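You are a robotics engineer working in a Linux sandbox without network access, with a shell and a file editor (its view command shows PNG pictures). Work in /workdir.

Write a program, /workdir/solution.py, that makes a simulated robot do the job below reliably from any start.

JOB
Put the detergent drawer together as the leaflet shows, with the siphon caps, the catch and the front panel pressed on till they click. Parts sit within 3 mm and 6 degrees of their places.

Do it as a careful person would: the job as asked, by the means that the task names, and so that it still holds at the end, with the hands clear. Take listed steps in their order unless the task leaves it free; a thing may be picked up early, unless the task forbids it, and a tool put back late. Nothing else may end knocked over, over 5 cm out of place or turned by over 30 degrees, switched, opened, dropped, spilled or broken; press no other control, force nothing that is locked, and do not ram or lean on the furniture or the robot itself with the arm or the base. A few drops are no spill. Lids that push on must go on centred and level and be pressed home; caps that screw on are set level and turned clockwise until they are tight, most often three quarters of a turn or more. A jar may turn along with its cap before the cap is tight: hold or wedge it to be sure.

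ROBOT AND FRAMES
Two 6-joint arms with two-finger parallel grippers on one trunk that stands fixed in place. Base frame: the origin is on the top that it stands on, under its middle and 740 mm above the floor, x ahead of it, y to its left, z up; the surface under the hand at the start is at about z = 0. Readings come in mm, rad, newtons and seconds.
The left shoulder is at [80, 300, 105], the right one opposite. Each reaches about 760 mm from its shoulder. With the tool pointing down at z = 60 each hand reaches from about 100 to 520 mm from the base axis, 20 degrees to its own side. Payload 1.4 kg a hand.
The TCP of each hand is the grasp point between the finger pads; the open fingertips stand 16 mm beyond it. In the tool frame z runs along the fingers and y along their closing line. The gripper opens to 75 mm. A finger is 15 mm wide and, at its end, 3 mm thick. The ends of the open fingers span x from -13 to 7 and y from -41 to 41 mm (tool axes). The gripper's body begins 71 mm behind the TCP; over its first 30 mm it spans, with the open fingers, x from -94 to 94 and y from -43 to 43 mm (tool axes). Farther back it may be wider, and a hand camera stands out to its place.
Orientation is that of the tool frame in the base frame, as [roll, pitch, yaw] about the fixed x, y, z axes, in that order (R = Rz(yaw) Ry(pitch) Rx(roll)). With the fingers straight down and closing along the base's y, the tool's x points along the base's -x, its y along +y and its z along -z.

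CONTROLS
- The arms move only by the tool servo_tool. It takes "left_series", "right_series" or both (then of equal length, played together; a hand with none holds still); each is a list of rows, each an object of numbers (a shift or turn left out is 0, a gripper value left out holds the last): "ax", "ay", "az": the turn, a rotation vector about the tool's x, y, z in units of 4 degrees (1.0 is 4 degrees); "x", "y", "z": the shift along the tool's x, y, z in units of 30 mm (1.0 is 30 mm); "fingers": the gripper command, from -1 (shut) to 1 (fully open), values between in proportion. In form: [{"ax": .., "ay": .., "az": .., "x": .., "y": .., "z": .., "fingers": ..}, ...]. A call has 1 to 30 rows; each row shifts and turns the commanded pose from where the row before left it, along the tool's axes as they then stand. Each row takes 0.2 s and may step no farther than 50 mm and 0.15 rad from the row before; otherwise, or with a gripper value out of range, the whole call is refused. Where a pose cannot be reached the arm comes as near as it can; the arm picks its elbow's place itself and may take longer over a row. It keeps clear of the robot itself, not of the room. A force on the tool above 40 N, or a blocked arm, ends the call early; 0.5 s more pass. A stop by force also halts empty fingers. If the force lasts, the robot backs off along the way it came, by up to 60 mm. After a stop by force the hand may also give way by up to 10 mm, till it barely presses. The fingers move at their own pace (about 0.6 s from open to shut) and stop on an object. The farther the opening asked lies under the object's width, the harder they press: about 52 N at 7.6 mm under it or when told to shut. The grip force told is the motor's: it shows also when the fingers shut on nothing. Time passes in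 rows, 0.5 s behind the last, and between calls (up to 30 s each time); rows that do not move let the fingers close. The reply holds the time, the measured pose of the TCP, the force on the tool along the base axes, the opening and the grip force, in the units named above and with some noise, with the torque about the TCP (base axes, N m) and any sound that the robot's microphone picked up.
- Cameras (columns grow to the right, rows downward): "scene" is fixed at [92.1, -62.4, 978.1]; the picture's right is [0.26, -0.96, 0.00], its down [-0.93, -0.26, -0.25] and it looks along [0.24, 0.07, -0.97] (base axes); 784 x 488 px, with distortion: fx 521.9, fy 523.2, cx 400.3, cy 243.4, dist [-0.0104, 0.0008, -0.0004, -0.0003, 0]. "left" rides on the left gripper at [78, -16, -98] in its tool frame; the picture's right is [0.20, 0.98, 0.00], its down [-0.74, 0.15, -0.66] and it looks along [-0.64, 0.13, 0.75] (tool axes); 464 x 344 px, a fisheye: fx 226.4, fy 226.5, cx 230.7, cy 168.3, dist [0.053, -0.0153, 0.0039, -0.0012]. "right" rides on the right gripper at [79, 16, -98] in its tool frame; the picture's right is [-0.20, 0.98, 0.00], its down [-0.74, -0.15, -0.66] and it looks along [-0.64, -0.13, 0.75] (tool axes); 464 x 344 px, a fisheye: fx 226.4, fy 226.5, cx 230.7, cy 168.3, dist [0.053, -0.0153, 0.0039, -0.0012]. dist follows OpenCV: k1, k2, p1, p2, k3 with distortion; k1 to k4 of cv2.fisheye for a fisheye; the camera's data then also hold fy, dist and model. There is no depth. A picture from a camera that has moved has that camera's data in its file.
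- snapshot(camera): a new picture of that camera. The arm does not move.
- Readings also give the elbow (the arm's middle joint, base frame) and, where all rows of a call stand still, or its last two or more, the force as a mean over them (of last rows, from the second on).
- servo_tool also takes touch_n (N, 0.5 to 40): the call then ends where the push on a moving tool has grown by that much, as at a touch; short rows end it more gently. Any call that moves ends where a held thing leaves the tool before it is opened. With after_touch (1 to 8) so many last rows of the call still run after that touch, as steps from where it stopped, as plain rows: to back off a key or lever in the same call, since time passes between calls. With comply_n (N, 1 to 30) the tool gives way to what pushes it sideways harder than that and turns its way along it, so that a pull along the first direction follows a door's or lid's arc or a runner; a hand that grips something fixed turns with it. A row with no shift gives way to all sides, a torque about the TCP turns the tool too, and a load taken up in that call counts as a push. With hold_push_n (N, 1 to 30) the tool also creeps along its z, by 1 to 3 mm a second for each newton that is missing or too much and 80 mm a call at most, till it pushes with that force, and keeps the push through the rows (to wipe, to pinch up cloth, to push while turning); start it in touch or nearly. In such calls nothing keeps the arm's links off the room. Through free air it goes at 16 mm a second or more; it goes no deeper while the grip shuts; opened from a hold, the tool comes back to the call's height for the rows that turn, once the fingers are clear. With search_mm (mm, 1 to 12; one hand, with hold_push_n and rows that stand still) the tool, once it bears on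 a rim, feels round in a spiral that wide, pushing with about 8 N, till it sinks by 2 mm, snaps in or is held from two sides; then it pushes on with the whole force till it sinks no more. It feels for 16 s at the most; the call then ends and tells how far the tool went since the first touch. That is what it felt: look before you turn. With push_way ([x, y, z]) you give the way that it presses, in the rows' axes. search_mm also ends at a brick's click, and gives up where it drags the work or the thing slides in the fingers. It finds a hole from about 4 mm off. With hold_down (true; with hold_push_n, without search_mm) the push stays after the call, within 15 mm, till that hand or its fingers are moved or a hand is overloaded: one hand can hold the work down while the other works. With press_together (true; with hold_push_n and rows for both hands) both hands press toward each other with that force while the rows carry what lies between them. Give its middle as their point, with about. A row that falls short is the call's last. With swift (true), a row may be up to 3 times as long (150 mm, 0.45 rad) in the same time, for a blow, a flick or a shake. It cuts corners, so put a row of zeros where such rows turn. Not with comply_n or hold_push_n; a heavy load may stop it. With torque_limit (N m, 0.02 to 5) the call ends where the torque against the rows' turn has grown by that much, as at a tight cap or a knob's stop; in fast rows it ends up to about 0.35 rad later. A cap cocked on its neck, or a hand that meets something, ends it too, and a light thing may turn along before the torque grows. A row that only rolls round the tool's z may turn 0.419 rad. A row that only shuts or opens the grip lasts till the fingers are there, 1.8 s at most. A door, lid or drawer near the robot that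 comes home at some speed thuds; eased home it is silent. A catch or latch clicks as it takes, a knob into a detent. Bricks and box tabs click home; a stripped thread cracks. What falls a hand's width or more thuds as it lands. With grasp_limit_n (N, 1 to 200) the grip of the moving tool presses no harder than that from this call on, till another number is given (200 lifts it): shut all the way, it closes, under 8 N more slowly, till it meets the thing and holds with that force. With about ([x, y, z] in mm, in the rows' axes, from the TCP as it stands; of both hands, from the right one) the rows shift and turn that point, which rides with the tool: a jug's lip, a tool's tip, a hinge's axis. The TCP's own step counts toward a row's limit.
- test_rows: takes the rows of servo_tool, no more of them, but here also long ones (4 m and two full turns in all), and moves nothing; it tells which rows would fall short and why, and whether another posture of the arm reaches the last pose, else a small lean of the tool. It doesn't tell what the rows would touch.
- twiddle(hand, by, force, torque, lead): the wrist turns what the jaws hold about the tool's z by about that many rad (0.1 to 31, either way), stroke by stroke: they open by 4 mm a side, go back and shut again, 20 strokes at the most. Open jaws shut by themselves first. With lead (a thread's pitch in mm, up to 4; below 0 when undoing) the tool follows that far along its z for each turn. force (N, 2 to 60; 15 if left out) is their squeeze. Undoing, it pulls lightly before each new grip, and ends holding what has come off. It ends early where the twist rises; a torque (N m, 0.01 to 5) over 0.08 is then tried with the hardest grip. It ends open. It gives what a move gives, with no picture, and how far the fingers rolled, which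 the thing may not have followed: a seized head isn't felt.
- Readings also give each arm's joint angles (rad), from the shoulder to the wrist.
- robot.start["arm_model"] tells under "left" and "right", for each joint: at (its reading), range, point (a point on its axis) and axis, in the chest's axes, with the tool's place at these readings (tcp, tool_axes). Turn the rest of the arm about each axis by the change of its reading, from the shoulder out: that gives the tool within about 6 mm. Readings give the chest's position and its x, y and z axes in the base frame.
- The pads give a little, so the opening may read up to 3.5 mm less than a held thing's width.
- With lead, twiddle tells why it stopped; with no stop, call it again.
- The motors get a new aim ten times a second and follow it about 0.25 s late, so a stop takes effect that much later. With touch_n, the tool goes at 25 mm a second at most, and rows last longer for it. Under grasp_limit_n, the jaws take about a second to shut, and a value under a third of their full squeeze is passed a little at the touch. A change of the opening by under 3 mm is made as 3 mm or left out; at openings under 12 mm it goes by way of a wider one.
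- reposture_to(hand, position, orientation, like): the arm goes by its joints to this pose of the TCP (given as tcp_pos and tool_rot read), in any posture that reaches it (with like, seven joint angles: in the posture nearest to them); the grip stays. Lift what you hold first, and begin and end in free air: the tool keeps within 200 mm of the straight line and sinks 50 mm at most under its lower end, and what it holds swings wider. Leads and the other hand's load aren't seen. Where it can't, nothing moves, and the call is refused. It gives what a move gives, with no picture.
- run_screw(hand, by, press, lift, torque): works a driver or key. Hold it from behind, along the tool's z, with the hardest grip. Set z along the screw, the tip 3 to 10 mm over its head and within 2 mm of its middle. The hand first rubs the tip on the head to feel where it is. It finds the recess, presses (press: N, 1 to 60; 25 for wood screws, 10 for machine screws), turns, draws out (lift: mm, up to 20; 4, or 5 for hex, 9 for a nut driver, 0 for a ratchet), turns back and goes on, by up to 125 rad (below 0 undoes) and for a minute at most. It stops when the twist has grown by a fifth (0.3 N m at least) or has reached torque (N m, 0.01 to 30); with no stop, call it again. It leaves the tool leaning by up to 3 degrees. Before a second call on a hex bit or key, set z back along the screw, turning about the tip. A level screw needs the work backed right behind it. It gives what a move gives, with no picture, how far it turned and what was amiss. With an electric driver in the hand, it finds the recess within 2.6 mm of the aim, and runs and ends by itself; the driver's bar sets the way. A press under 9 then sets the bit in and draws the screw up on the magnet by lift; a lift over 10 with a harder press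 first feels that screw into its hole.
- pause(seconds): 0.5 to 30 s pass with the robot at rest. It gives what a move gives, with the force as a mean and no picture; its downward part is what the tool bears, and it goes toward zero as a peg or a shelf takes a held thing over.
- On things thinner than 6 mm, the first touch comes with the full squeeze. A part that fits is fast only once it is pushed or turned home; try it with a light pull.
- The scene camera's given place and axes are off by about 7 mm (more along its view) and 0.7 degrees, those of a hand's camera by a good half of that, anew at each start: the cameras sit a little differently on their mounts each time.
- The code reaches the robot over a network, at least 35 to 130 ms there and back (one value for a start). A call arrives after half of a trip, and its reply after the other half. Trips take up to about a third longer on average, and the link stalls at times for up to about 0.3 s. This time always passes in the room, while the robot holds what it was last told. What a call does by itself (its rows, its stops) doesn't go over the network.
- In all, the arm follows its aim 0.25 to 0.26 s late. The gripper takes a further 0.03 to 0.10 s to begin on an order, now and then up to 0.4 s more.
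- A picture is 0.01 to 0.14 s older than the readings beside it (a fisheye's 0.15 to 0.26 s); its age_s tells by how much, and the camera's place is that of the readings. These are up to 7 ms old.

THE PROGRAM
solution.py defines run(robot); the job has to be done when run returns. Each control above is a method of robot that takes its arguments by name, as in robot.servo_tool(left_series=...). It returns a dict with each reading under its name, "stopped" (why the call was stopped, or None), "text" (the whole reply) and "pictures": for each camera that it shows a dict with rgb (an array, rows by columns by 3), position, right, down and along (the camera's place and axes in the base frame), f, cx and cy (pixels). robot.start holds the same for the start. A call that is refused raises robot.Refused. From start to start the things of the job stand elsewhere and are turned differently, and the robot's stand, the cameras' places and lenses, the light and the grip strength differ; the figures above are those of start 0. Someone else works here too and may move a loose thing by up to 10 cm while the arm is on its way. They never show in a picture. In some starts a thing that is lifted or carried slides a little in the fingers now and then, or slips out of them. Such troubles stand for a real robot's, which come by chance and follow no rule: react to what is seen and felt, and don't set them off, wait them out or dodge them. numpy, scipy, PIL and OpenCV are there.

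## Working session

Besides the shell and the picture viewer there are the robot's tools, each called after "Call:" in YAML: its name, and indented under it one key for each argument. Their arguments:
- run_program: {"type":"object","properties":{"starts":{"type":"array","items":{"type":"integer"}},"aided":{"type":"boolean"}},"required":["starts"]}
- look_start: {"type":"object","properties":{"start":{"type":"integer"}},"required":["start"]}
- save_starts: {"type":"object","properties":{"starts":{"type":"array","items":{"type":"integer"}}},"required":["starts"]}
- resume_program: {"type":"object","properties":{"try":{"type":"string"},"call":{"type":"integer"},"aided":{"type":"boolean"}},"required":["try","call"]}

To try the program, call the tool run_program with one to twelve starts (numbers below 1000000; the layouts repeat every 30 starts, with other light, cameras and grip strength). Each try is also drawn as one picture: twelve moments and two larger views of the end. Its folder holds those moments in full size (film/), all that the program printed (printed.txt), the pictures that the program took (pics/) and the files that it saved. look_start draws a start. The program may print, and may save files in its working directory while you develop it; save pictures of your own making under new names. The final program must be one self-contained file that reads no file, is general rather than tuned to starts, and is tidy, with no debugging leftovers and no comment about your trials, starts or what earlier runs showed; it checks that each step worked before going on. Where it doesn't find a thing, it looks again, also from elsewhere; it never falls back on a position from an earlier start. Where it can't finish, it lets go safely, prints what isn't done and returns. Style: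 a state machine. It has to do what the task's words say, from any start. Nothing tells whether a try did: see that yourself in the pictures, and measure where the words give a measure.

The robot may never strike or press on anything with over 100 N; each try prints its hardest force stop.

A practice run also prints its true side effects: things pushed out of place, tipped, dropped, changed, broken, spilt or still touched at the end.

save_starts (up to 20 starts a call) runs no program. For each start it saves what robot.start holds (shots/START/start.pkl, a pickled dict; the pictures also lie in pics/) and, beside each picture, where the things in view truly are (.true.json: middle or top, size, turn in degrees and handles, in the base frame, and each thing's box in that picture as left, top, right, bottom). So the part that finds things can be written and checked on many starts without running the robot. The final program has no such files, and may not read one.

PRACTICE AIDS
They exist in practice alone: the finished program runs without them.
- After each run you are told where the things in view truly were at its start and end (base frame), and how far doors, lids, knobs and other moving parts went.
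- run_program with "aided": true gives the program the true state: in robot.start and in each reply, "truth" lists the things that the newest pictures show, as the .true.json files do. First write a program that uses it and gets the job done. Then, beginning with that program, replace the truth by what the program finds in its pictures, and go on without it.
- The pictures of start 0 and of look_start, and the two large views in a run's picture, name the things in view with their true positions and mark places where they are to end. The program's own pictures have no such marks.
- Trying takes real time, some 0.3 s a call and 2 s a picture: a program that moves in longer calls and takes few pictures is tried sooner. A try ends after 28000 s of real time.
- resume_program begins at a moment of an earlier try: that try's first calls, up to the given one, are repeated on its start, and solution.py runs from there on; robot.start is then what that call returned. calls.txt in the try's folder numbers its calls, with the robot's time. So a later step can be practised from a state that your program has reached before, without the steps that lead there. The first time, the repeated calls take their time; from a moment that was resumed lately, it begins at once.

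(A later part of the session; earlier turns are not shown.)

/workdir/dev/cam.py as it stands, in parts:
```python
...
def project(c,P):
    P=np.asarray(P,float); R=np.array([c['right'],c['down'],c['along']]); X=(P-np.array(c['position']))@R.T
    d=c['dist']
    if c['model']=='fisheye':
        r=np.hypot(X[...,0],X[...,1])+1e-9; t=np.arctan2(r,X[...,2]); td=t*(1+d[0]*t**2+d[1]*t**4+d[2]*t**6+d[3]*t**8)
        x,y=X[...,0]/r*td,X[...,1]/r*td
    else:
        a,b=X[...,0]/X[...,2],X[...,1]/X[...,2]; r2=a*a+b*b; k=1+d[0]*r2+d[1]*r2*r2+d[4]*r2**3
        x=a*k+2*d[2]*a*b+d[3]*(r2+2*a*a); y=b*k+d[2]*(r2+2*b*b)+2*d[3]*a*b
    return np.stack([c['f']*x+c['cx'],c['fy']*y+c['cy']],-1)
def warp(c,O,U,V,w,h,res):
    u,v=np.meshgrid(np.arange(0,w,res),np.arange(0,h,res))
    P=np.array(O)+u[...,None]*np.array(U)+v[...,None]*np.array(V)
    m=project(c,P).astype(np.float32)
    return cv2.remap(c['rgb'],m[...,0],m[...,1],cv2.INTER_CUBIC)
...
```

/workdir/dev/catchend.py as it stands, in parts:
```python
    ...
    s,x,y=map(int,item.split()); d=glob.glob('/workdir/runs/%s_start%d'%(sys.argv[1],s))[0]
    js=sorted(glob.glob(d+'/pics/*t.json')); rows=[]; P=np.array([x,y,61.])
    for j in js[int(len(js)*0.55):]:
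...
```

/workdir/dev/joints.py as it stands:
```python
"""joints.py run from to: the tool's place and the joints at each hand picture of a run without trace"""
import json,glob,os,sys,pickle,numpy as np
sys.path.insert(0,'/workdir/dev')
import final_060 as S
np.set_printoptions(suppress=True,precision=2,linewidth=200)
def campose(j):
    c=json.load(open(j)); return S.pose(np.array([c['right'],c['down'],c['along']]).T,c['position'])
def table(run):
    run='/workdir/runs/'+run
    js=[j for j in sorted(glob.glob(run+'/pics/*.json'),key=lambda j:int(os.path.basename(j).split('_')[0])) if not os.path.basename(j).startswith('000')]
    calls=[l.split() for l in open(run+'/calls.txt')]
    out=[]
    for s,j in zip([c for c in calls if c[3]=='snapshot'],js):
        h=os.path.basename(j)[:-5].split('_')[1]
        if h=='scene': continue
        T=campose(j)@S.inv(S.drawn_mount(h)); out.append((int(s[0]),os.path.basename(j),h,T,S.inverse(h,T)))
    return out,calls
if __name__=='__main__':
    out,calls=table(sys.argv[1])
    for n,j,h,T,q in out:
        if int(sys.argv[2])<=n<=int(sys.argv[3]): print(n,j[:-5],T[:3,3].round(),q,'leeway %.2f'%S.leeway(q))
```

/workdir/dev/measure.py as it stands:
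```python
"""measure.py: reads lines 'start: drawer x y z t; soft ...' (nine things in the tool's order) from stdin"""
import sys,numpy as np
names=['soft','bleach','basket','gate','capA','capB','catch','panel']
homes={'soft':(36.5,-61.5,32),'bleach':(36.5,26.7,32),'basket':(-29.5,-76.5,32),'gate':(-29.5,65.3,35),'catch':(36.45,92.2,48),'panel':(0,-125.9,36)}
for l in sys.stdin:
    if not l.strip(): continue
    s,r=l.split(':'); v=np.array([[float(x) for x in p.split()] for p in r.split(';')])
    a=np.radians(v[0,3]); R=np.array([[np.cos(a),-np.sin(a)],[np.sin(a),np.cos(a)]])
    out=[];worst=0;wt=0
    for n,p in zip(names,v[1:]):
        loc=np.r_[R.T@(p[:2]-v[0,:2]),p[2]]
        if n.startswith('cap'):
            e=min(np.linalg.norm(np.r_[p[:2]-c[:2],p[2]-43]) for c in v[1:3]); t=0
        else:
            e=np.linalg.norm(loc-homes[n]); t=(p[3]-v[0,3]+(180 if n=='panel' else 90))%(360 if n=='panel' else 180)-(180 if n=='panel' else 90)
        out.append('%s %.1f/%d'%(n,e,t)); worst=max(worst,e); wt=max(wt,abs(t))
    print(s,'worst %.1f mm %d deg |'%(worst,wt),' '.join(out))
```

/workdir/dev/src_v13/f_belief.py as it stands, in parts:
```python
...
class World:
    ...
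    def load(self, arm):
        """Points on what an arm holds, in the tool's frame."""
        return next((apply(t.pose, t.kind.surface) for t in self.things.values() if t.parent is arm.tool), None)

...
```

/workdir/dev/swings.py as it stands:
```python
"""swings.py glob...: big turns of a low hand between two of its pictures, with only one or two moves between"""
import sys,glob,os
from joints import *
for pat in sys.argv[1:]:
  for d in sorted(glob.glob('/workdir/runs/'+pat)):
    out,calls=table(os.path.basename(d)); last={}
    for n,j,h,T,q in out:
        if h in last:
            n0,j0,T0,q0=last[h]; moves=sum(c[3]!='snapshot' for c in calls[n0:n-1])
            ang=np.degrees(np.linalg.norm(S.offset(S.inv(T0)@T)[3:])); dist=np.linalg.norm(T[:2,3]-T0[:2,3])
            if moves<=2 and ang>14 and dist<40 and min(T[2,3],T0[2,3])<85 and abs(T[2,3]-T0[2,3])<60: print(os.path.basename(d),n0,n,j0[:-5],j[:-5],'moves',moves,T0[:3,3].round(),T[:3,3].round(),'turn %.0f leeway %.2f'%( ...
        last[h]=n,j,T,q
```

Call:
run_program:
  starts: [397,398,399,400,401,402,403,404,405,406,407,408]

```text
start 397: the program ran to its end; ended at 683 s after 379 calls; force stops 0; side effects: none; picture: runs/068_start397/film.png
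truly, at the start (base frame, mm): detergent drawer middle [338.0, 124.0, 23.0], turned -115.0 degrees; softener cup middle [529.0, -113.0, 28.0], turned -17.0 degrees; bleach cup middle [483.0, 324.0, 28.0], turned 125.0 degrees; tablet basket middle [388.0, 293.0, 28.0], turned -85.0 degrees; liquid gate middle [398.0, -210.0, 37.0], turned -90.0 degrees; siphon cap middle [333.0, -92.0, 34.0], turned -82.0 degrees; siphon cap middle [457.0, -117.0, 34.0], turned -82.0 degrees; release catch middle [402.0, -60.0, 10.0], turned -46.0 degrees; drawer front panel middle [219.0, 373.0, 15.0], turned -30.0 degrees; detergent drawer leaflet middle [689.0, 29.0, 133.0], turned -89.0 degrees
truly, at the end (base frame, mm): detergent drawer middle [336.0, 128.0, 23.0], turned -116.0 degrees; softener cup middle [265.0, 121.0, 32.0], turned 65.0 degrees; bleach cup middle [345.0, 84.0, 32.0], turned 65.0 degrees; tablet basket middle [280.0, 188.0, 32.0], turned 64.0 degrees; liquid gate middle [408.0, 127.0, 35.0], turned -116.0 degrees; siphon cap middle [345.0, 84.0, 43.0], turned -70.0 degrees; siphon cap middle [265.0, 121.0, 43.0], turned 177.0 degrees; release catch middle [404.0, 55.0, 48.0], turned -116.0 degrees; drawer front panel middle [223.0, 182.0, 36.0], turned -116.0 degrees

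start 398: the program ran to its end; ended at 707 s after 371 calls; force stops 0; side effects: none; picture: runs/068_start398/film.png
truly, at the start (base frame, mm): detergent drawer middle [357.0, -302.0, 23.0], turned -101.0 degrees; softener cup middle [140.0, -440.0, 28.0], turned 176.0 degrees; bleach cup middle [347.0, -146.0, 28.0], turned -99.0 degrees; tablet basket middle [546.0, -98.0, 28.0], turned -49.0 degrees; liquid gate middle [398.0, -610.0, 37.0], turned -90.0 degrees; siphon cap middle [201.0, -534.0, 14.0], turned -88.0 degrees; siphon cap middle [473.0, -448.0, 34.0], turned -80.0 degrees; release catch middle [292.0, -443.0, 14.0], turned -114.0 degrees; drawer front panel middle [197.0, -90.0, 15.0], turned 135.0 degrees
truly, at the end (base frame, mm): detergent drawer middle [366.0, -302.0, 23.0], turned -101.0 degrees; softener cup middle [300.0, -327.0, 32.0], turned -101.0 degrees; bleach cup middle [386.0, -343.0, 32.0], turned -101.0 degrees; tablet basket middle [297.0, -259.0, 32.0], turned -100.0 degrees; liquid gate middle [436.0, -286.0, 35.0], turned 79.0 degrees; siphon cap middle [300.0, -327.0, 43.0], turned -145.0 degrees; siphon cap middle [386.0, -343.0, 43.0], turned 155.0 degrees; release catch middle [450.0, -356.0, 48.0], turned 79.0 degrees; drawer front panel middle [243.0, -278.0, 36.0], turned -101.0 degrees

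start 399: the program ran to its end; ended at 630 s after 358 calls; force stops 0; side effects: none; picture: runs/068_start399/film.png
truly, at the start (base frame, mm): detergent drawer middle [315.0, -23.0, 23.0], turned -91.0 degrees; softener cup middle [516.0, 41.0, 28.0], turned -145.0 degrees; bleach cup middle [373.0, 253.0, 28.0], turned -85.0 degrees; tablet basket middle [149.0, 182.0, 28.0], turned -45.0 degrees; liquid gate middle [398.0, -310.0, 37.0], turned -90.0 degrees; siphon cap middle [194.0, -182.0, 34.0], turned -96.0 degrees; siphon cap middle [352.0, -228.0, 34.0], turned -67.0 degrees; release catch middle [263.0, -130.0, 14.0], turned -70.0 degrees; drawer front panel middle [362.0, 145.0, 15.0], turned 170.0 degrees; detergent drawer leaflet middle [707.0, 22.0, 133.0], turned -90.0 degrees
truly, at the end (base frame, mm): detergent drawer middle [320.0, -21.0, 23.0], turned -92.0 degrees; softener cup middle [258.0, -55.0, 32.0], turned -92.0 degrees; bleach cup middle [345.0, -58.0, 32.0], turned -92.0 degrees; tablet basket middle [244.0, 11.0, 32.0], turned 88.0 degrees; liquid gate middle [386.0, 7.0, 35.0], turned 88.0 degrees; siphon cap middle [258.0, -55.0, 43.0], turned -81.0 degrees; siphon cap middle [345.0, -58.0, 43.0], turned -53.0 degrees; release catch middle [410.0, -60.0, 48.0], turned -91.0 degrees; drawer front panel middle [194.0, -17.0, 36.0], turned -91.0 degrees

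start 400: the program ran to its end; ended at 741 s after 404 calls; force stops 0; side effects: none; picture: runs/068_start400/film.png
truly, at the start (base frame, mm): detergent drawer middle [266.0, 41.0, 23.0], turned -83.0 degrees; softener cup middle [329.0, -123.0, 28.0], turned 47.0 degrees; bleach cup middle [496.0, 89.0, 28.0], turned -63.0 degrees; tablet basket middle [434.0, 263.0, 28.0], turned 104.0 degrees; liquid gate middle [398.0, -310.0, 37.0], turned -90.0 degrees; siphon cap middle [217.0, -228.0, 34.0], turned -112.0 degrees; siphon cap middle [438.0, -221.0, 14.0], turned -134.0 degrees; release catch middle [452.0, -52.0, 10.0], turned 35.0 degrees; drawer front panel middle [298.0, 280.0, 36.0], turned -67.0 degrees; detergent drawer leaflet middle [669.0, -64.0, 133.0], turned -85.0 degrees
truly, at the end (base frame, mm): detergent drawer middle [270.0, 38.0, 23.0], turned -82.0 degrees; softener cup middle [215.0, -6.0, 32.0], turned 98.0 degrees; bleach cup middle [301.0, 6.0, 32.0], turned -82.0 degrees; tablet basket middle [190.0, 58.0, 32.0], turned 98.0 degrees; liquid gate middle [331.0, 77.0, 35.0], turned 98.0 degrees; siphon cap middle [215.0, -6.0, 43.0], turned -59.0 degrees; siphon cap middle [301.0, 6.0, 43.0], turned 72.0 degrees; release catch middle [366.0, 15.0, 48.0], turned 98.0 degrees; drawer front panel middle [146.0, 21.0, 36.0], turned -82.0 degrees

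start 401: the program ran to its end; ended at 563 s after 322 calls; force stops 0; side effects: none; picture: runs/068_start401/film.png
truly, at the start (base frame, mm): detergent drawer middle [362.0, 6.0, 23.0], turned -88.0 degrees; softener cup middle [535.0, -203.0, 28.0], turned 155.0 degrees; bleach cup middle [509.0, 238.0, 28.0], turned -153.0 degrees; tablet basket middle [416.0, 146.0, 28.0], turned -27.0 degrees; liquid gate middle [398.0, -310.0, 37.0], turned -90.0 degrees; siphon cap middle [315.0, -287.0, 34.0], turned -127.0 degrees; siphon cap middle [487.0, -109.0, 34.0], turned -95.0 degrees; release catch middle [432.0, -162.0, 14.0], turned -83.0 degrees; drawer front panel middle [266.0, 251.0, 15.0], turned 64.0 degrees; detergent drawer leaflet middle [700.0, 22.0, 133.0], turned -89.0 degrees
truly, at the end (base frame, mm): detergent drawer middle [367.0, 3.0, 23.0], turned -88.0 degrees; softener cup middle [308.0, -36.0, 32.0], turned 92.0 degrees; bleach cup middle [395.0, -33.0, 32.0], turned -88.0 degrees; tablet basket middle [290.0, 29.0, 32.0], turned -88.0 degrees; liquid gate middle [432.0, 34.0, 35.0], turned -88.0 degrees; siphon cap middle [308.0, -36.0, 43.0], turned -108.0 degrees; siphon cap middle [395.0, -33.0, 43.0], turned 154.0 degrees; release catch middle [461.0, -30.0, 48.0], turned -88.0 degrees; drawer front panel middle [242.0, -2.0, 36.0], turned -88.0 degrees

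start 402: the program ran to its end; ended at 898 s after 463 calls; force stops 0; side effects: none; picture: runs/068_start402/film.png
truly, at the start (base frame, mm): detergent drawer middle [316.0, 167.0, 23.0], turned -88.0 degrees; softener cup middle [228.0, -3.0, 28.0], turned -44.0 degrees; bleach cup middle [503.0, 45.0, 28.0], turned 7.0 degrees; tablet basket middle [452.0, 392.0, 28.0], turned -100.0 degrees; liquid gate middle [398.0, -110.0, 37.0], turned -90.0 degrees; siphon cap middle [350.0, -18.0, 34.0], turned -122.0 degrees; siphon cap middle [422.0, -15.0, 14.0], turned -80.0 degrees; release catch middle [320.0, 51.0, 10.0], turned 165.0 degrees; drawer front panel middle [207.0, 377.0, 15.0], turned -42.0 degrees; detergent drawer leaflet middle [689.0, 178.0, 133.0], turned -86.0 degrees
truly, at the end (base frame, mm): detergent drawer middle [321.0, 171.0, 23.0], turned -88.0 degrees; softener cup middle [261.0, 132.0, 32.0], turned -88.0 degrees; bleach cup middle [350.0, 136.0, 32.0], turned -88.0 degrees; tablet basket middle [244.0, 198.0, 32.0], turned 92.0 degrees; liquid gate middle [385.0, 201.0, 35.0], turned -88.0 degrees; siphon cap middle [350.0, 136.0, 43.0], turned 31.0 degrees; siphon cap middle [261.0, 132.0, 43.0], turned 99.0 degrees; release catch middle [414.0, 137.0, 48.0], turned -89.0 degrees; drawer front panel middle [196.0, 167.0, 36.0], turned -88.0 degrees

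start 403: the program ran to its end; ended at 894 s after 495 calls; force stops 0; side effects: none; picture: runs/068_start403/film.png
truly, at the start (base frame, mm): detergent drawer middle [375.0, -26.0, 23.0], turned 83.0 degrees; softener cup middle [566.0, -292.0, 28.0], turned -127.0 degrees; bleach cup middle [384.0, 314.0, 28.0], turned -145.0 degrees; tablet basket middle [104.0, 98.0, 28.0], turned 94.0 degrees; liquid gate middle [398.0, -310.0, 37.0], turned -90.0 degrees; siphon cap middle [172.0, -248.0, 14.0], turned -101.0 degrees; siphon cap middle [489.0, -183.0, 34.0], turned -125.0 degrees; release catch middle [411.0, -154.0, 10.0], turned 55.0 degrees; drawer front panel middle [304.0, 112.0, 15.0], turned -5.0 degrees; detergent drawer leaflet middle [670.0, 112.0, 133.0], turned -86.0 degrees
truly, at the end (base frame, mm): detergent drawer middle [371.0, -22.0, 23.0], turned 84.0 degrees; softener cup middle [436.0, 8.0, 32.0], turned -96.0 degrees; bleach cup middle [347.0, 17.0, 32.0], turned -96.0 degrees; tablet basket middle [443.0, -59.0, 32.0], turned 85.0 degrees; liquid gate middle [303.0, -45.0, 35.0], turned 84.0 degrees; siphon cap middle [436.0, 8.0, 43.0], turned -75.0 degrees; siphon cap middle [347.0, 17.0, 43.0], turned -100.0 degrees; release catch middle [283.0, 23.0, 48.0], turned 85.0 degrees; drawer front panel middle [496.0, -34.0, 36.0], turned 84.0 degrees
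halted: left arm: stopped in row 8 (left hand): the held thing left the tool; the commanded pose is now the measured one

start 404: the program ran to its end; ended at 709 s after 395 calls; force stops 0; side effects: none; picture: runs/068_start404/film.png
truly, at the start (base frame, mm): detergent drawer middle [392.0, 6.0, 23.0], turned -79.0 degrees; softener cup middle [172.0, -202.0, 28.0], turned 9.0 degrees; bleach cup middle [559.0, 273.0, 28.0], turned 63.0 degrees; tablet basket middle [381.0, 256.0, 28.0], turned -45.0 degrees; liquid gate middle [398.0, -310.0, 37.0], turned -90.0 degrees; siphon cap middle [271.0, -220.0, 34.0], turned -105.0 degrees; siphon cap middle [523.0, -171.0, 14.0], turned 3.0 degrees; release catch middle [369.0, -124.0, 10.0], turned -30.0 degrees; drawer front panel middle [196.0, 237.0, 36.0], turned -99.0 degrees; detergent drawer leaflet middle [690.0, 3.0, 133.0], turned -89.0 degrees
truly, at the end (base frame, mm): detergent drawer middle [396.0, 11.0, 23.0], turned -79.0 degrees; softener cup middle [343.0, -37.0, 32.0], turned -79.0 degrees; bleach cup middle [428.0, -19.0, 32.0], turned 101.0 degrees; tablet basket middle [315.0, 25.0, 32.0], turned 101.0 degrees; liquid gate middle [454.0, 53.0, 35.0], turned -79.0 degrees; siphon cap middle [428.0, -19.0, 43.0], turned -64.0 degrees; siphon cap middle [343.0, -37.0, 43.0], turned -62.0 degrees; release catch middle [493.0, -7.0, 48.0], turned -79.0 degrees; drawer front panel middle [273.0, -13.0, 36.0], turned -79.0 degrees

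start 405: the program ran to its end; ended at 830 s after 432 calls; force stops 0; side effects: none; picture: runs/068_start405/film.png
truly, at the start (base frame, mm): detergent drawer middle [315.0, 155.0, 23.0], turned -97.0 degrees; softener cup middle [496.0, -23.0, 28.0], turned -2.0 degrees; bleach cup middle [497.0, 451.0, 28.0], turned -88.0 degrees; tablet basket middle [355.0, 288.0, 28.0], turned -93.0 degrees; liquid gate middle [398.0, -160.0, 37.0], turned -90.0 degrees; siphon cap middle [341.0, -147.0, 34.0], turned -86.0 degrees; siphon cap middle [416.0, -34.0, 14.0], turned 149.0 degrees; release catch middle [487.0, 168.0, 10.0], turned 64.0 degrees; drawer front panel middle [315.0, 368.0, 15.0], turned 170.0 degrees; detergent drawer leaflet middle [677.0, 172.0, 133.0], turned -97.0 degrees
truly, at the end (base frame, mm): detergent drawer middle [320.0, 157.0, 23.0], turned -96.0 degrees; softener cup middle [255.0, 129.0, 32.0], turned 84.0 degrees; bleach cup middle [342.0, 119.0, 32.0], turned 83.0 degrees; tablet basket middle [247.0, 195.0, 32.0], turned 84.0 degrees; liquid gate middle [388.0, 179.0, 35.0], turned -96.0 degrees; siphon cap middle [255.0, 129.0, 43.0], turned 70.0 degrees; siphon cap middle [342.0, 119.0, 43.0], turned 157.0 degrees; drawer front panel middle [195.0, 171.0, 36.0], turned -96.0 degrees

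start 406: the program ran to its end; ended at 937 s after 481 calls; force stops 0; side effects: none; picture: runs/068_start406/film.png
truly, at the start (base frame, mm): detergent drawer middle [360.0, 192.0, 23.0], turned -94.0 degrees; softener cup middle [504.0, -45.0, 28.0], turned 70.0 degrees; bleach cup middle [399.0, 514.0, 28.0], turned -162.0 degrees; tablet basket middle [418.0, 390.0, 28.0], turned -91.0 degrees; liquid gate middle [348.0, -110.0, 37.0], turned -90.0 degrees; siphon cap middle [286.0, -73.0, 14.0], turned -39.0 degrees; siphon cap middle [477.0, 24.0, 34.0], turned -102.0 degrees; release catch middle [408.0, -6.0, 10.0], turned 112.0 degrees; drawer front panel middle [238.0, 435.0, 15.0], turned 74.0 degrees; detergent drawer leaflet middle [621.0, 253.0, 133.0], turned -90.0 degrees
truly, at the end (base frame, mm): detergent drawer middle [365.0, 191.0, 23.0], turned -93.0 degrees; softener cup middle [302.0, 159.0, 32.0], turned 87.0 degrees; bleach cup middle [390.0, 153.0, 32.0], turned 87.0 degrees; tablet basket middle [290.0, 225.0, 32.0], turned 87.0 degrees; liquid gate middle [432.0, 217.0, 35.0], turned -93.0 degrees; siphon cap middle [302.0, 159.0, 43.0], turned -32.0 degrees; siphon cap middle [390.0, 153.0, 43.0], turned -92.0 degrees; release catch middle [455.0, 150.0, 48.0], turned -93.0 degrees; drawer front panel middle [240.0, 199.0, 36.0], turned -93.0 degrees
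halted: left arm: stopped in row 1 (left hand): the held thing left the tool; the commanded pose is now the measured one
halted: left arm: stopped in row 9 (left hand): the held thing left the tool; the commanded pose is now the measured one

start 407: the program ran to its end; ended at 595 s after 325 calls; force stops 0; side effects: none; picture: runs/068_start407/film.png
truly, at the start (base frame, mm): detergent drawer middle [227.0, 69.0, 23.0], turned -115.0 degrees; softener cup middle [217.0, -124.0, 28.0], turned 18.0 degrees; bleach cup middle [453.0, 237.0, 28.0], turned -106.0 degrees; tablet basket middle [358.0, 301.0, 28.0], turned -81.0 degrees; liquid gate middle [298.0, -260.0, 37.0], turned -90.0 degrees; siphon cap middle [109.0, -98.0, 14.0], turned 104.0 degrees; siphon cap middle [333.0, -146.0, 34.0], turned -79.0 degrees; release catch middle [284.0, -102.0, 14.0], turned -94.0 degrees; drawer front panel middle [222.0, 325.0, 36.0], turned -98.0 degrees; detergent drawer leaflet middle [534.0, -86.0, 133.0], turned -96.0 degrees
truly, at the end (base frame, mm): detergent drawer middle [233.0, 64.0, 23.0], turned -115.0 degrees; softener cup middle [162.0, 56.0, 32.0], turned 65.0 degrees; bleach cup middle [242.0, 20.0, 32.0], turned 65.0 degrees; tablet basket middle [176.0, 123.0, 32.0], turned -116.0 degrees; liquid gate middle [305.0, 64.0, 35.0], turned -115.0 degrees; siphon cap middle [242.0, 20.0, 43.0], turned -24.0 degrees; siphon cap middle [162.0, 56.0, 43.0], turned -36.0 degrees; release catch middle [302.0, -7.0, 48.0], turned 65.0 degrees; drawer front panel middle [119.0, 117.0, 36.0], turned -115.0 degrees

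start 408: the program ran to its end; ended at 649 s after 358 calls; force stops 0; side effects: none; picture: runs/068_start408/film.png
truly, at the start (base frame, mm): detergent drawer middle [357.0, -29.0, 23.0], turned 85.0 degrees; softener cup middle [259.0, -187.0, 28.0], turned 93.0 degrees; bleach cup middle [397.0, 202.0, 28.0], turned -66.0 degrees; tablet basket middle [428.0, 321.0, 28.0], turned 84.0 degrees; liquid gate middle [398.0, -310.0, 37.0], turned -90.0 degrees; siphon cap middle [203.0, -297.0, 34.0], turned -90.0 degrees; siphon cap middle [339.0, -173.0, 34.0], turned -107.0 degrees; release catch middle [414.0, -139.0, 14.0], turned -103.0 degrees; drawer front panel middle [200.0, 181.0, 15.0], turned 110.0 degrees; detergent drawer leaflet middle [714.0, 128.0, 133.0], turned -90.0 degrees
truly, at the end (base frame, mm): detergent drawer middle [351.0, -27.0, 23.0], turned 88.0 degrees; softener cup middle [414.0, 7.0, 32.0], turned 87.0 degrees; bleach cup middle [326.0, 11.0, 32.0], turned -92.0 degrees; tablet basket middle [425.0, -60.0, 32.0], turned 88.0 degrees; liquid gate middle [284.0, -53.0, 35.0], turned 87.0 degrees; siphon cap middle [414.0, 7.0, 43.0], turned 104.0 degrees; siphon cap middle [326.0, 11.0, 43.0], turned -94.0 degrees; release catch middle [260.0, 13.0, 48.0], turned -92.0 degrees; drawer front panel middle [476.0, -32.0, 36.0], turned 88.0 degrees
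```

```bash
cd /workdir; python3 dev/measure.py <<E
397: 336 128 23 -116; 265 121 32 65; 345 84 32 65; 280 188 32 64; 408 127 35 -116; 345 84 43 0; 265 121 43 0; 404 55 48 -116; 223 182 36 -116
398: 366 -302 23 -101; 300 -327 32 -101; 386 -343 32 -101; 297 -259 32 -100; 436 -286 35 79; 300 -327 43 0; 386 -343 43 0; 450 -356 48 79; 243 -278 36 -101
399: 320 -21 23 -92; 258 -55 32 -92; 345 -58 32 -92; 244 11 32 88; 386 7 35 88; 258 -55 43 0; 345 -58 43 0; 410 -60 48 -91; 194 -17 36 -91
400: 270 38 23 -82; 215 -6 32 98; 301 6 32 -82; 190 58 32 98; 331 77 35 98; 215 -6 43 0; 301 6 43 0; 366 15 48 98; 146 21 36 -82
401: 367 3 23 -88; 308 -36 32 92; 395 -33 32 -88; 290 29 32 -88; 432 34 35 -88; 308 -36 43 0; 395 -33 43 0; 461 -30 48 -88; 242 -2 36 -88
402: 321 171 23 -88; 261 132 32 -88; 350 136 32 -88; 244 198 32 92; 385 201 35 -88; 350 136 43 0; 261 132 43 0; 414 137 48 -89; 196 167 36 -88
403: 371 -22 23 84; 436 8 32 -96; 347 17 32 -96; 443 -59 32 85; 303 -45 35 84; 436 8 43 0; 347 17 43 0; 283 23 48 85; 496 -34 36 84
404: 396 11 23 -79; 343 -37 32 -79; 428 -19 32 101; 315 25 32 101; 454 53 35 -79; 428 -19 43 0; 343 -37 43 0; 493 -7 48 -79; 273 -13 36 -79
406: 365 191 23 -93; 302 159 32 87; 390 153 32 87; 290 225 32 87; 432 217 35 -93; 302 159 43 0; 390 153 43 0; 455 150 48 -93; 240 199 36 -93
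407: 233 64 23 -115; 162 56 32 65; 242 20 32 65; 176 123 32 -116; 305 64 35 -115; 242 20 43 0; 162 56 43 0; 302 -7 48 65; 119 117 36 -115
408: 351 -27 23 88; 414 7 32 87; 326 11 32 -92; 425 -60 32 88; 284 -53 35 87; 414 7 43 0; 326 11 43 0; 260 13 48 -92; 476 -32 36 88
E
cd dev; python3 swings.py '068_*'; python3 catchend.py 068 '397 404 55; 398 450 -356; 399 410 -60; 400 366 15; 401 461 -30; 402 414 137; 403 283 23; 404 493 -7; 405 408 111; 406 455 150; 407 302 -7; 408 260 13'
```

```text
397 worst 1.2 mm 1 deg | soft 1.2/1 bleach 1.1/1 basket 0.2/0 gate 1.2/0 capA 0.0/0 capB 0.0/0 catch 1.1/0 panel 1.2/0
398 worst 1.6 mm 1 deg | soft 1.6/0 bleach 0.8/0 basket 0.7/1 gate 0.6/0 capA 0.0/0 capB 0.0/0 catch 0.8/0 panel 0.6/0
399 worst 1.1 mm 1 deg | soft 0.8/0 bleach 0.6/0 basket 0.6/0 gate 0.8/0 capA 0.0/0 capB 0.0/0 catch 1.1/1 panel 0.4/1
400 worst 1.4 mm 0 deg | soft 1.1/0 bleach 0.7/0 basket 1.4/0 gate 0.8/0 capA 0.0/0 capB 0.0/0 catch 0.5/0 panel 0.9/0
401 worst 1.2 mm 0 deg | soft 1.2/0 bleach 0.5/0 basket 0.9/0 gate 1.1/0 capA 0.0/0 capB 0.0/0 catch 0.6/0 panel 1.0/0
402 worst 1.8 mm 1 deg | soft 0.4/0 bleach 1.2/0 basket 0.5/0 gate 1.8/0 capA 0.0/0 capB 0.0/0 catch 0.9/-1 panel 0.9/0
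403 worst 1.3 mm 1 deg | soft 0.1/0 bleach 1.3/0 basket 1.1/1 gate 0.5/0 capA 0.0/0 capB 0.0/0 catch 0.9/1 panel 1.2/0
404 worst 1.4 mm 0 deg | soft 0.6/0 bleach 1.4/0 basket 0.5/0 gate 0.7/0 capA 0.0/0 capB 0.0/0 catch 0.5/0 panel 0.6/0
406 worst 1.6 mm 0 deg | soft 1.3/0 bleach 0.3/0 basket 0.6/0 gate 0.2/0 capA 0.0/0 capB 0.0/0 catch 0.3/0 panel 1.6/0
407 worst 1.3 mm 1 deg | soft 0.9/0 bleach 0.4/0 basket 0.2/-1 gate 0.9/0 capA 0.0/0 capB 0.0/0 catch 1.3/0 panel 0.2/0
408 worst 1.7 mm 1 deg | soft 0.4/-1 bleach 0.7/0 basket 1.7/0 gate 1.4/-1 capA 0.0/0 capB 0.0/0 catch 0.4/0 panel 1.0/0
068_start405 23 26 033_left 037_left moves 2 [255. 392. 107.] [246. 384.  57.] turn 17 leeway 0.08
068_start408 14 17 021_left 024_left moves 2 [177. 242. 105.] [166. 243.  53.] turn 15 leeway 0.16
```

View /workdir/view/a.png

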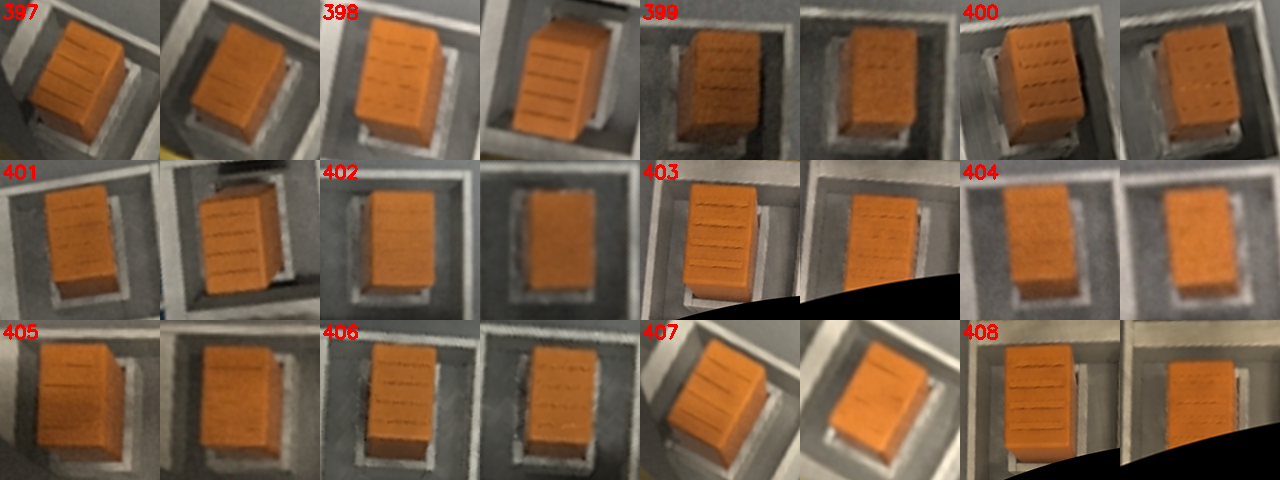

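View /workdir/runs/068_start405/film.png

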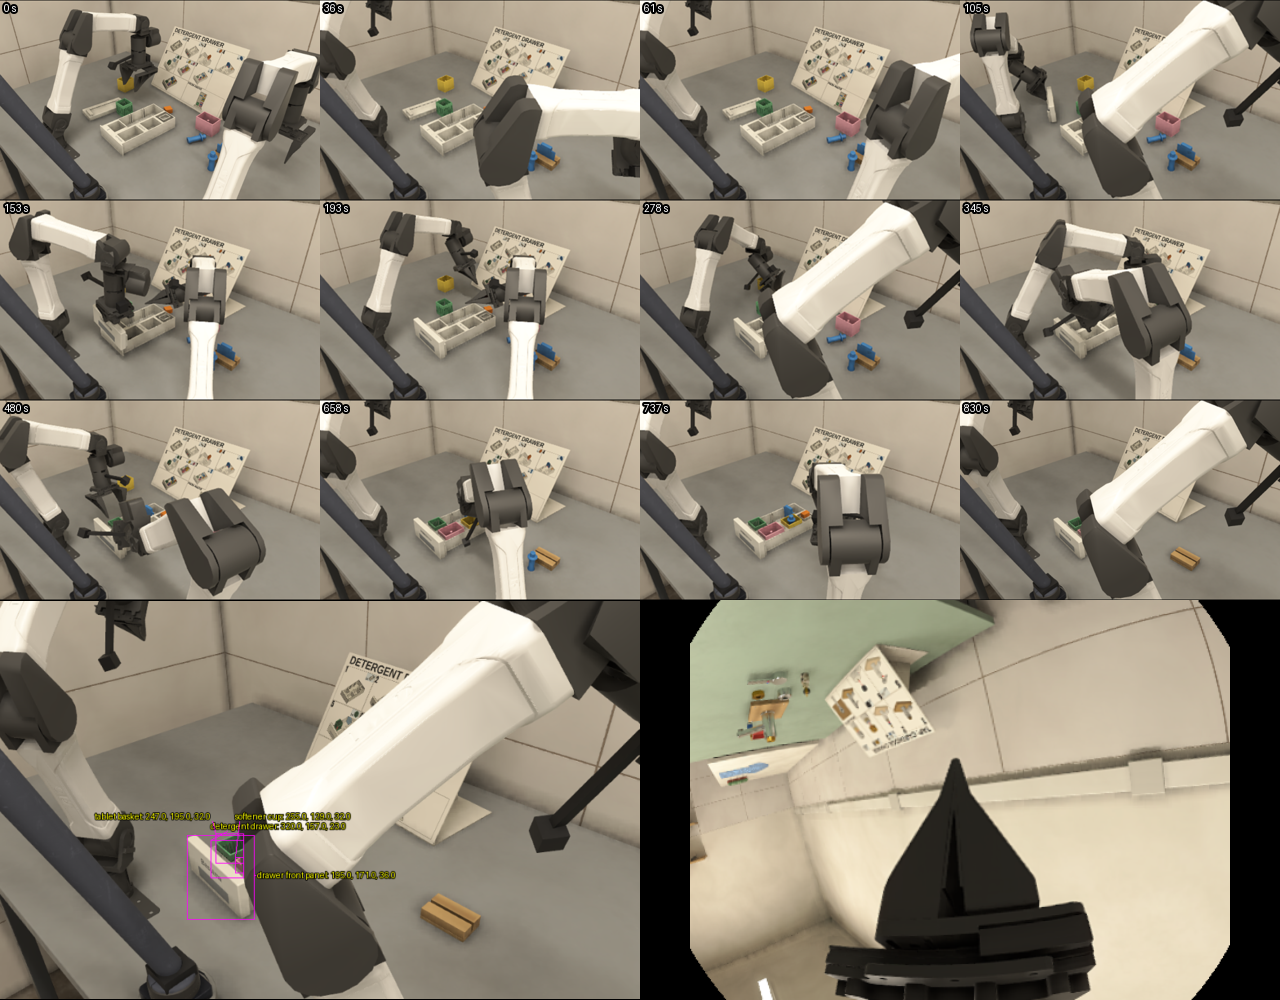

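```bash
cd /workdir/dev; python3 - <<'E'
from cam import *
import glob
def crops(s,P,frac,n,last=False):
    d='/workdir/runs/068_start%d'%s; js=sorted(glob.glob(d+'/pics/*t.json')); rows=[]
    for j in js[int(len(js)*frac):]:
        cam=json.load(open(j)); r=np.array(cam['position'])-P; dist=np.linalg.norm(r)
        if -r@np.array(cam['along'])/dist>0.6 and dist<330: rows.append((r[2]/dist**2,j,cam))
    rows=rows[::-1] if last else sorted(rows,key=lambda r:-r[0]); got=[]
    for _,j,cam in rows:
        cam['rgb']=cv2.imread(j[:-4]+'png'); im=warp(cam,P+[40,40,0],[0,-1,0],[-1,0,0],80,80,0.5)
        b,g,r=im.astype(float).transpose(2,0,1); m=(r>1.35*g)&(g>1.35*b)&(r>60)
        if m.sum()>1500:
            cy,cx=np.argwhere(m).mean(0); im=warp(cam,P+[40-cy*.5+25,40-cx*.5+25,0],[0,-1,0],[-1,0,0],50,50,0.25)
            if not last:
                r=cv2.GaussianBlur(im[:,:,2].astype(np.float32),(0,0),sigmaX=6,sigmaY=1.5); r=np.clip(128+(r-cv2.GaussianBlur(r,(0,0),8))*14,0,255).astype(np.uint8); im=np.vstack([im,cv2.cvtColor(r,cv2.COLOR_GRAY2BGR)])
            cv2.putText(im,'%d %s'%(s,j.split('/')[-1][:5]),(2,18),0,.6,(0,0,255),2); got.append(im)
    print(len(got),js[-1])
    return got
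a=crops(404,np.array([493,-7,61.]),0.3,6); a=a[:18:3]
b=crops(405,np.array([408,111,61.]),0.8,6,True)[:6]
b+=[b[0]*0]*(6-len(b)); a+=[a[0]*0]*(6-len(a))
cv2.imwrite('/workdir/view/a.png',np.vstack([np.hstack(a),np.hstack(b)]))
E
```

```text
52 /workdir/runs/068_start404/pics/438_right.json
23 /workdir/runs/068_start405/pics/478_right.json
```

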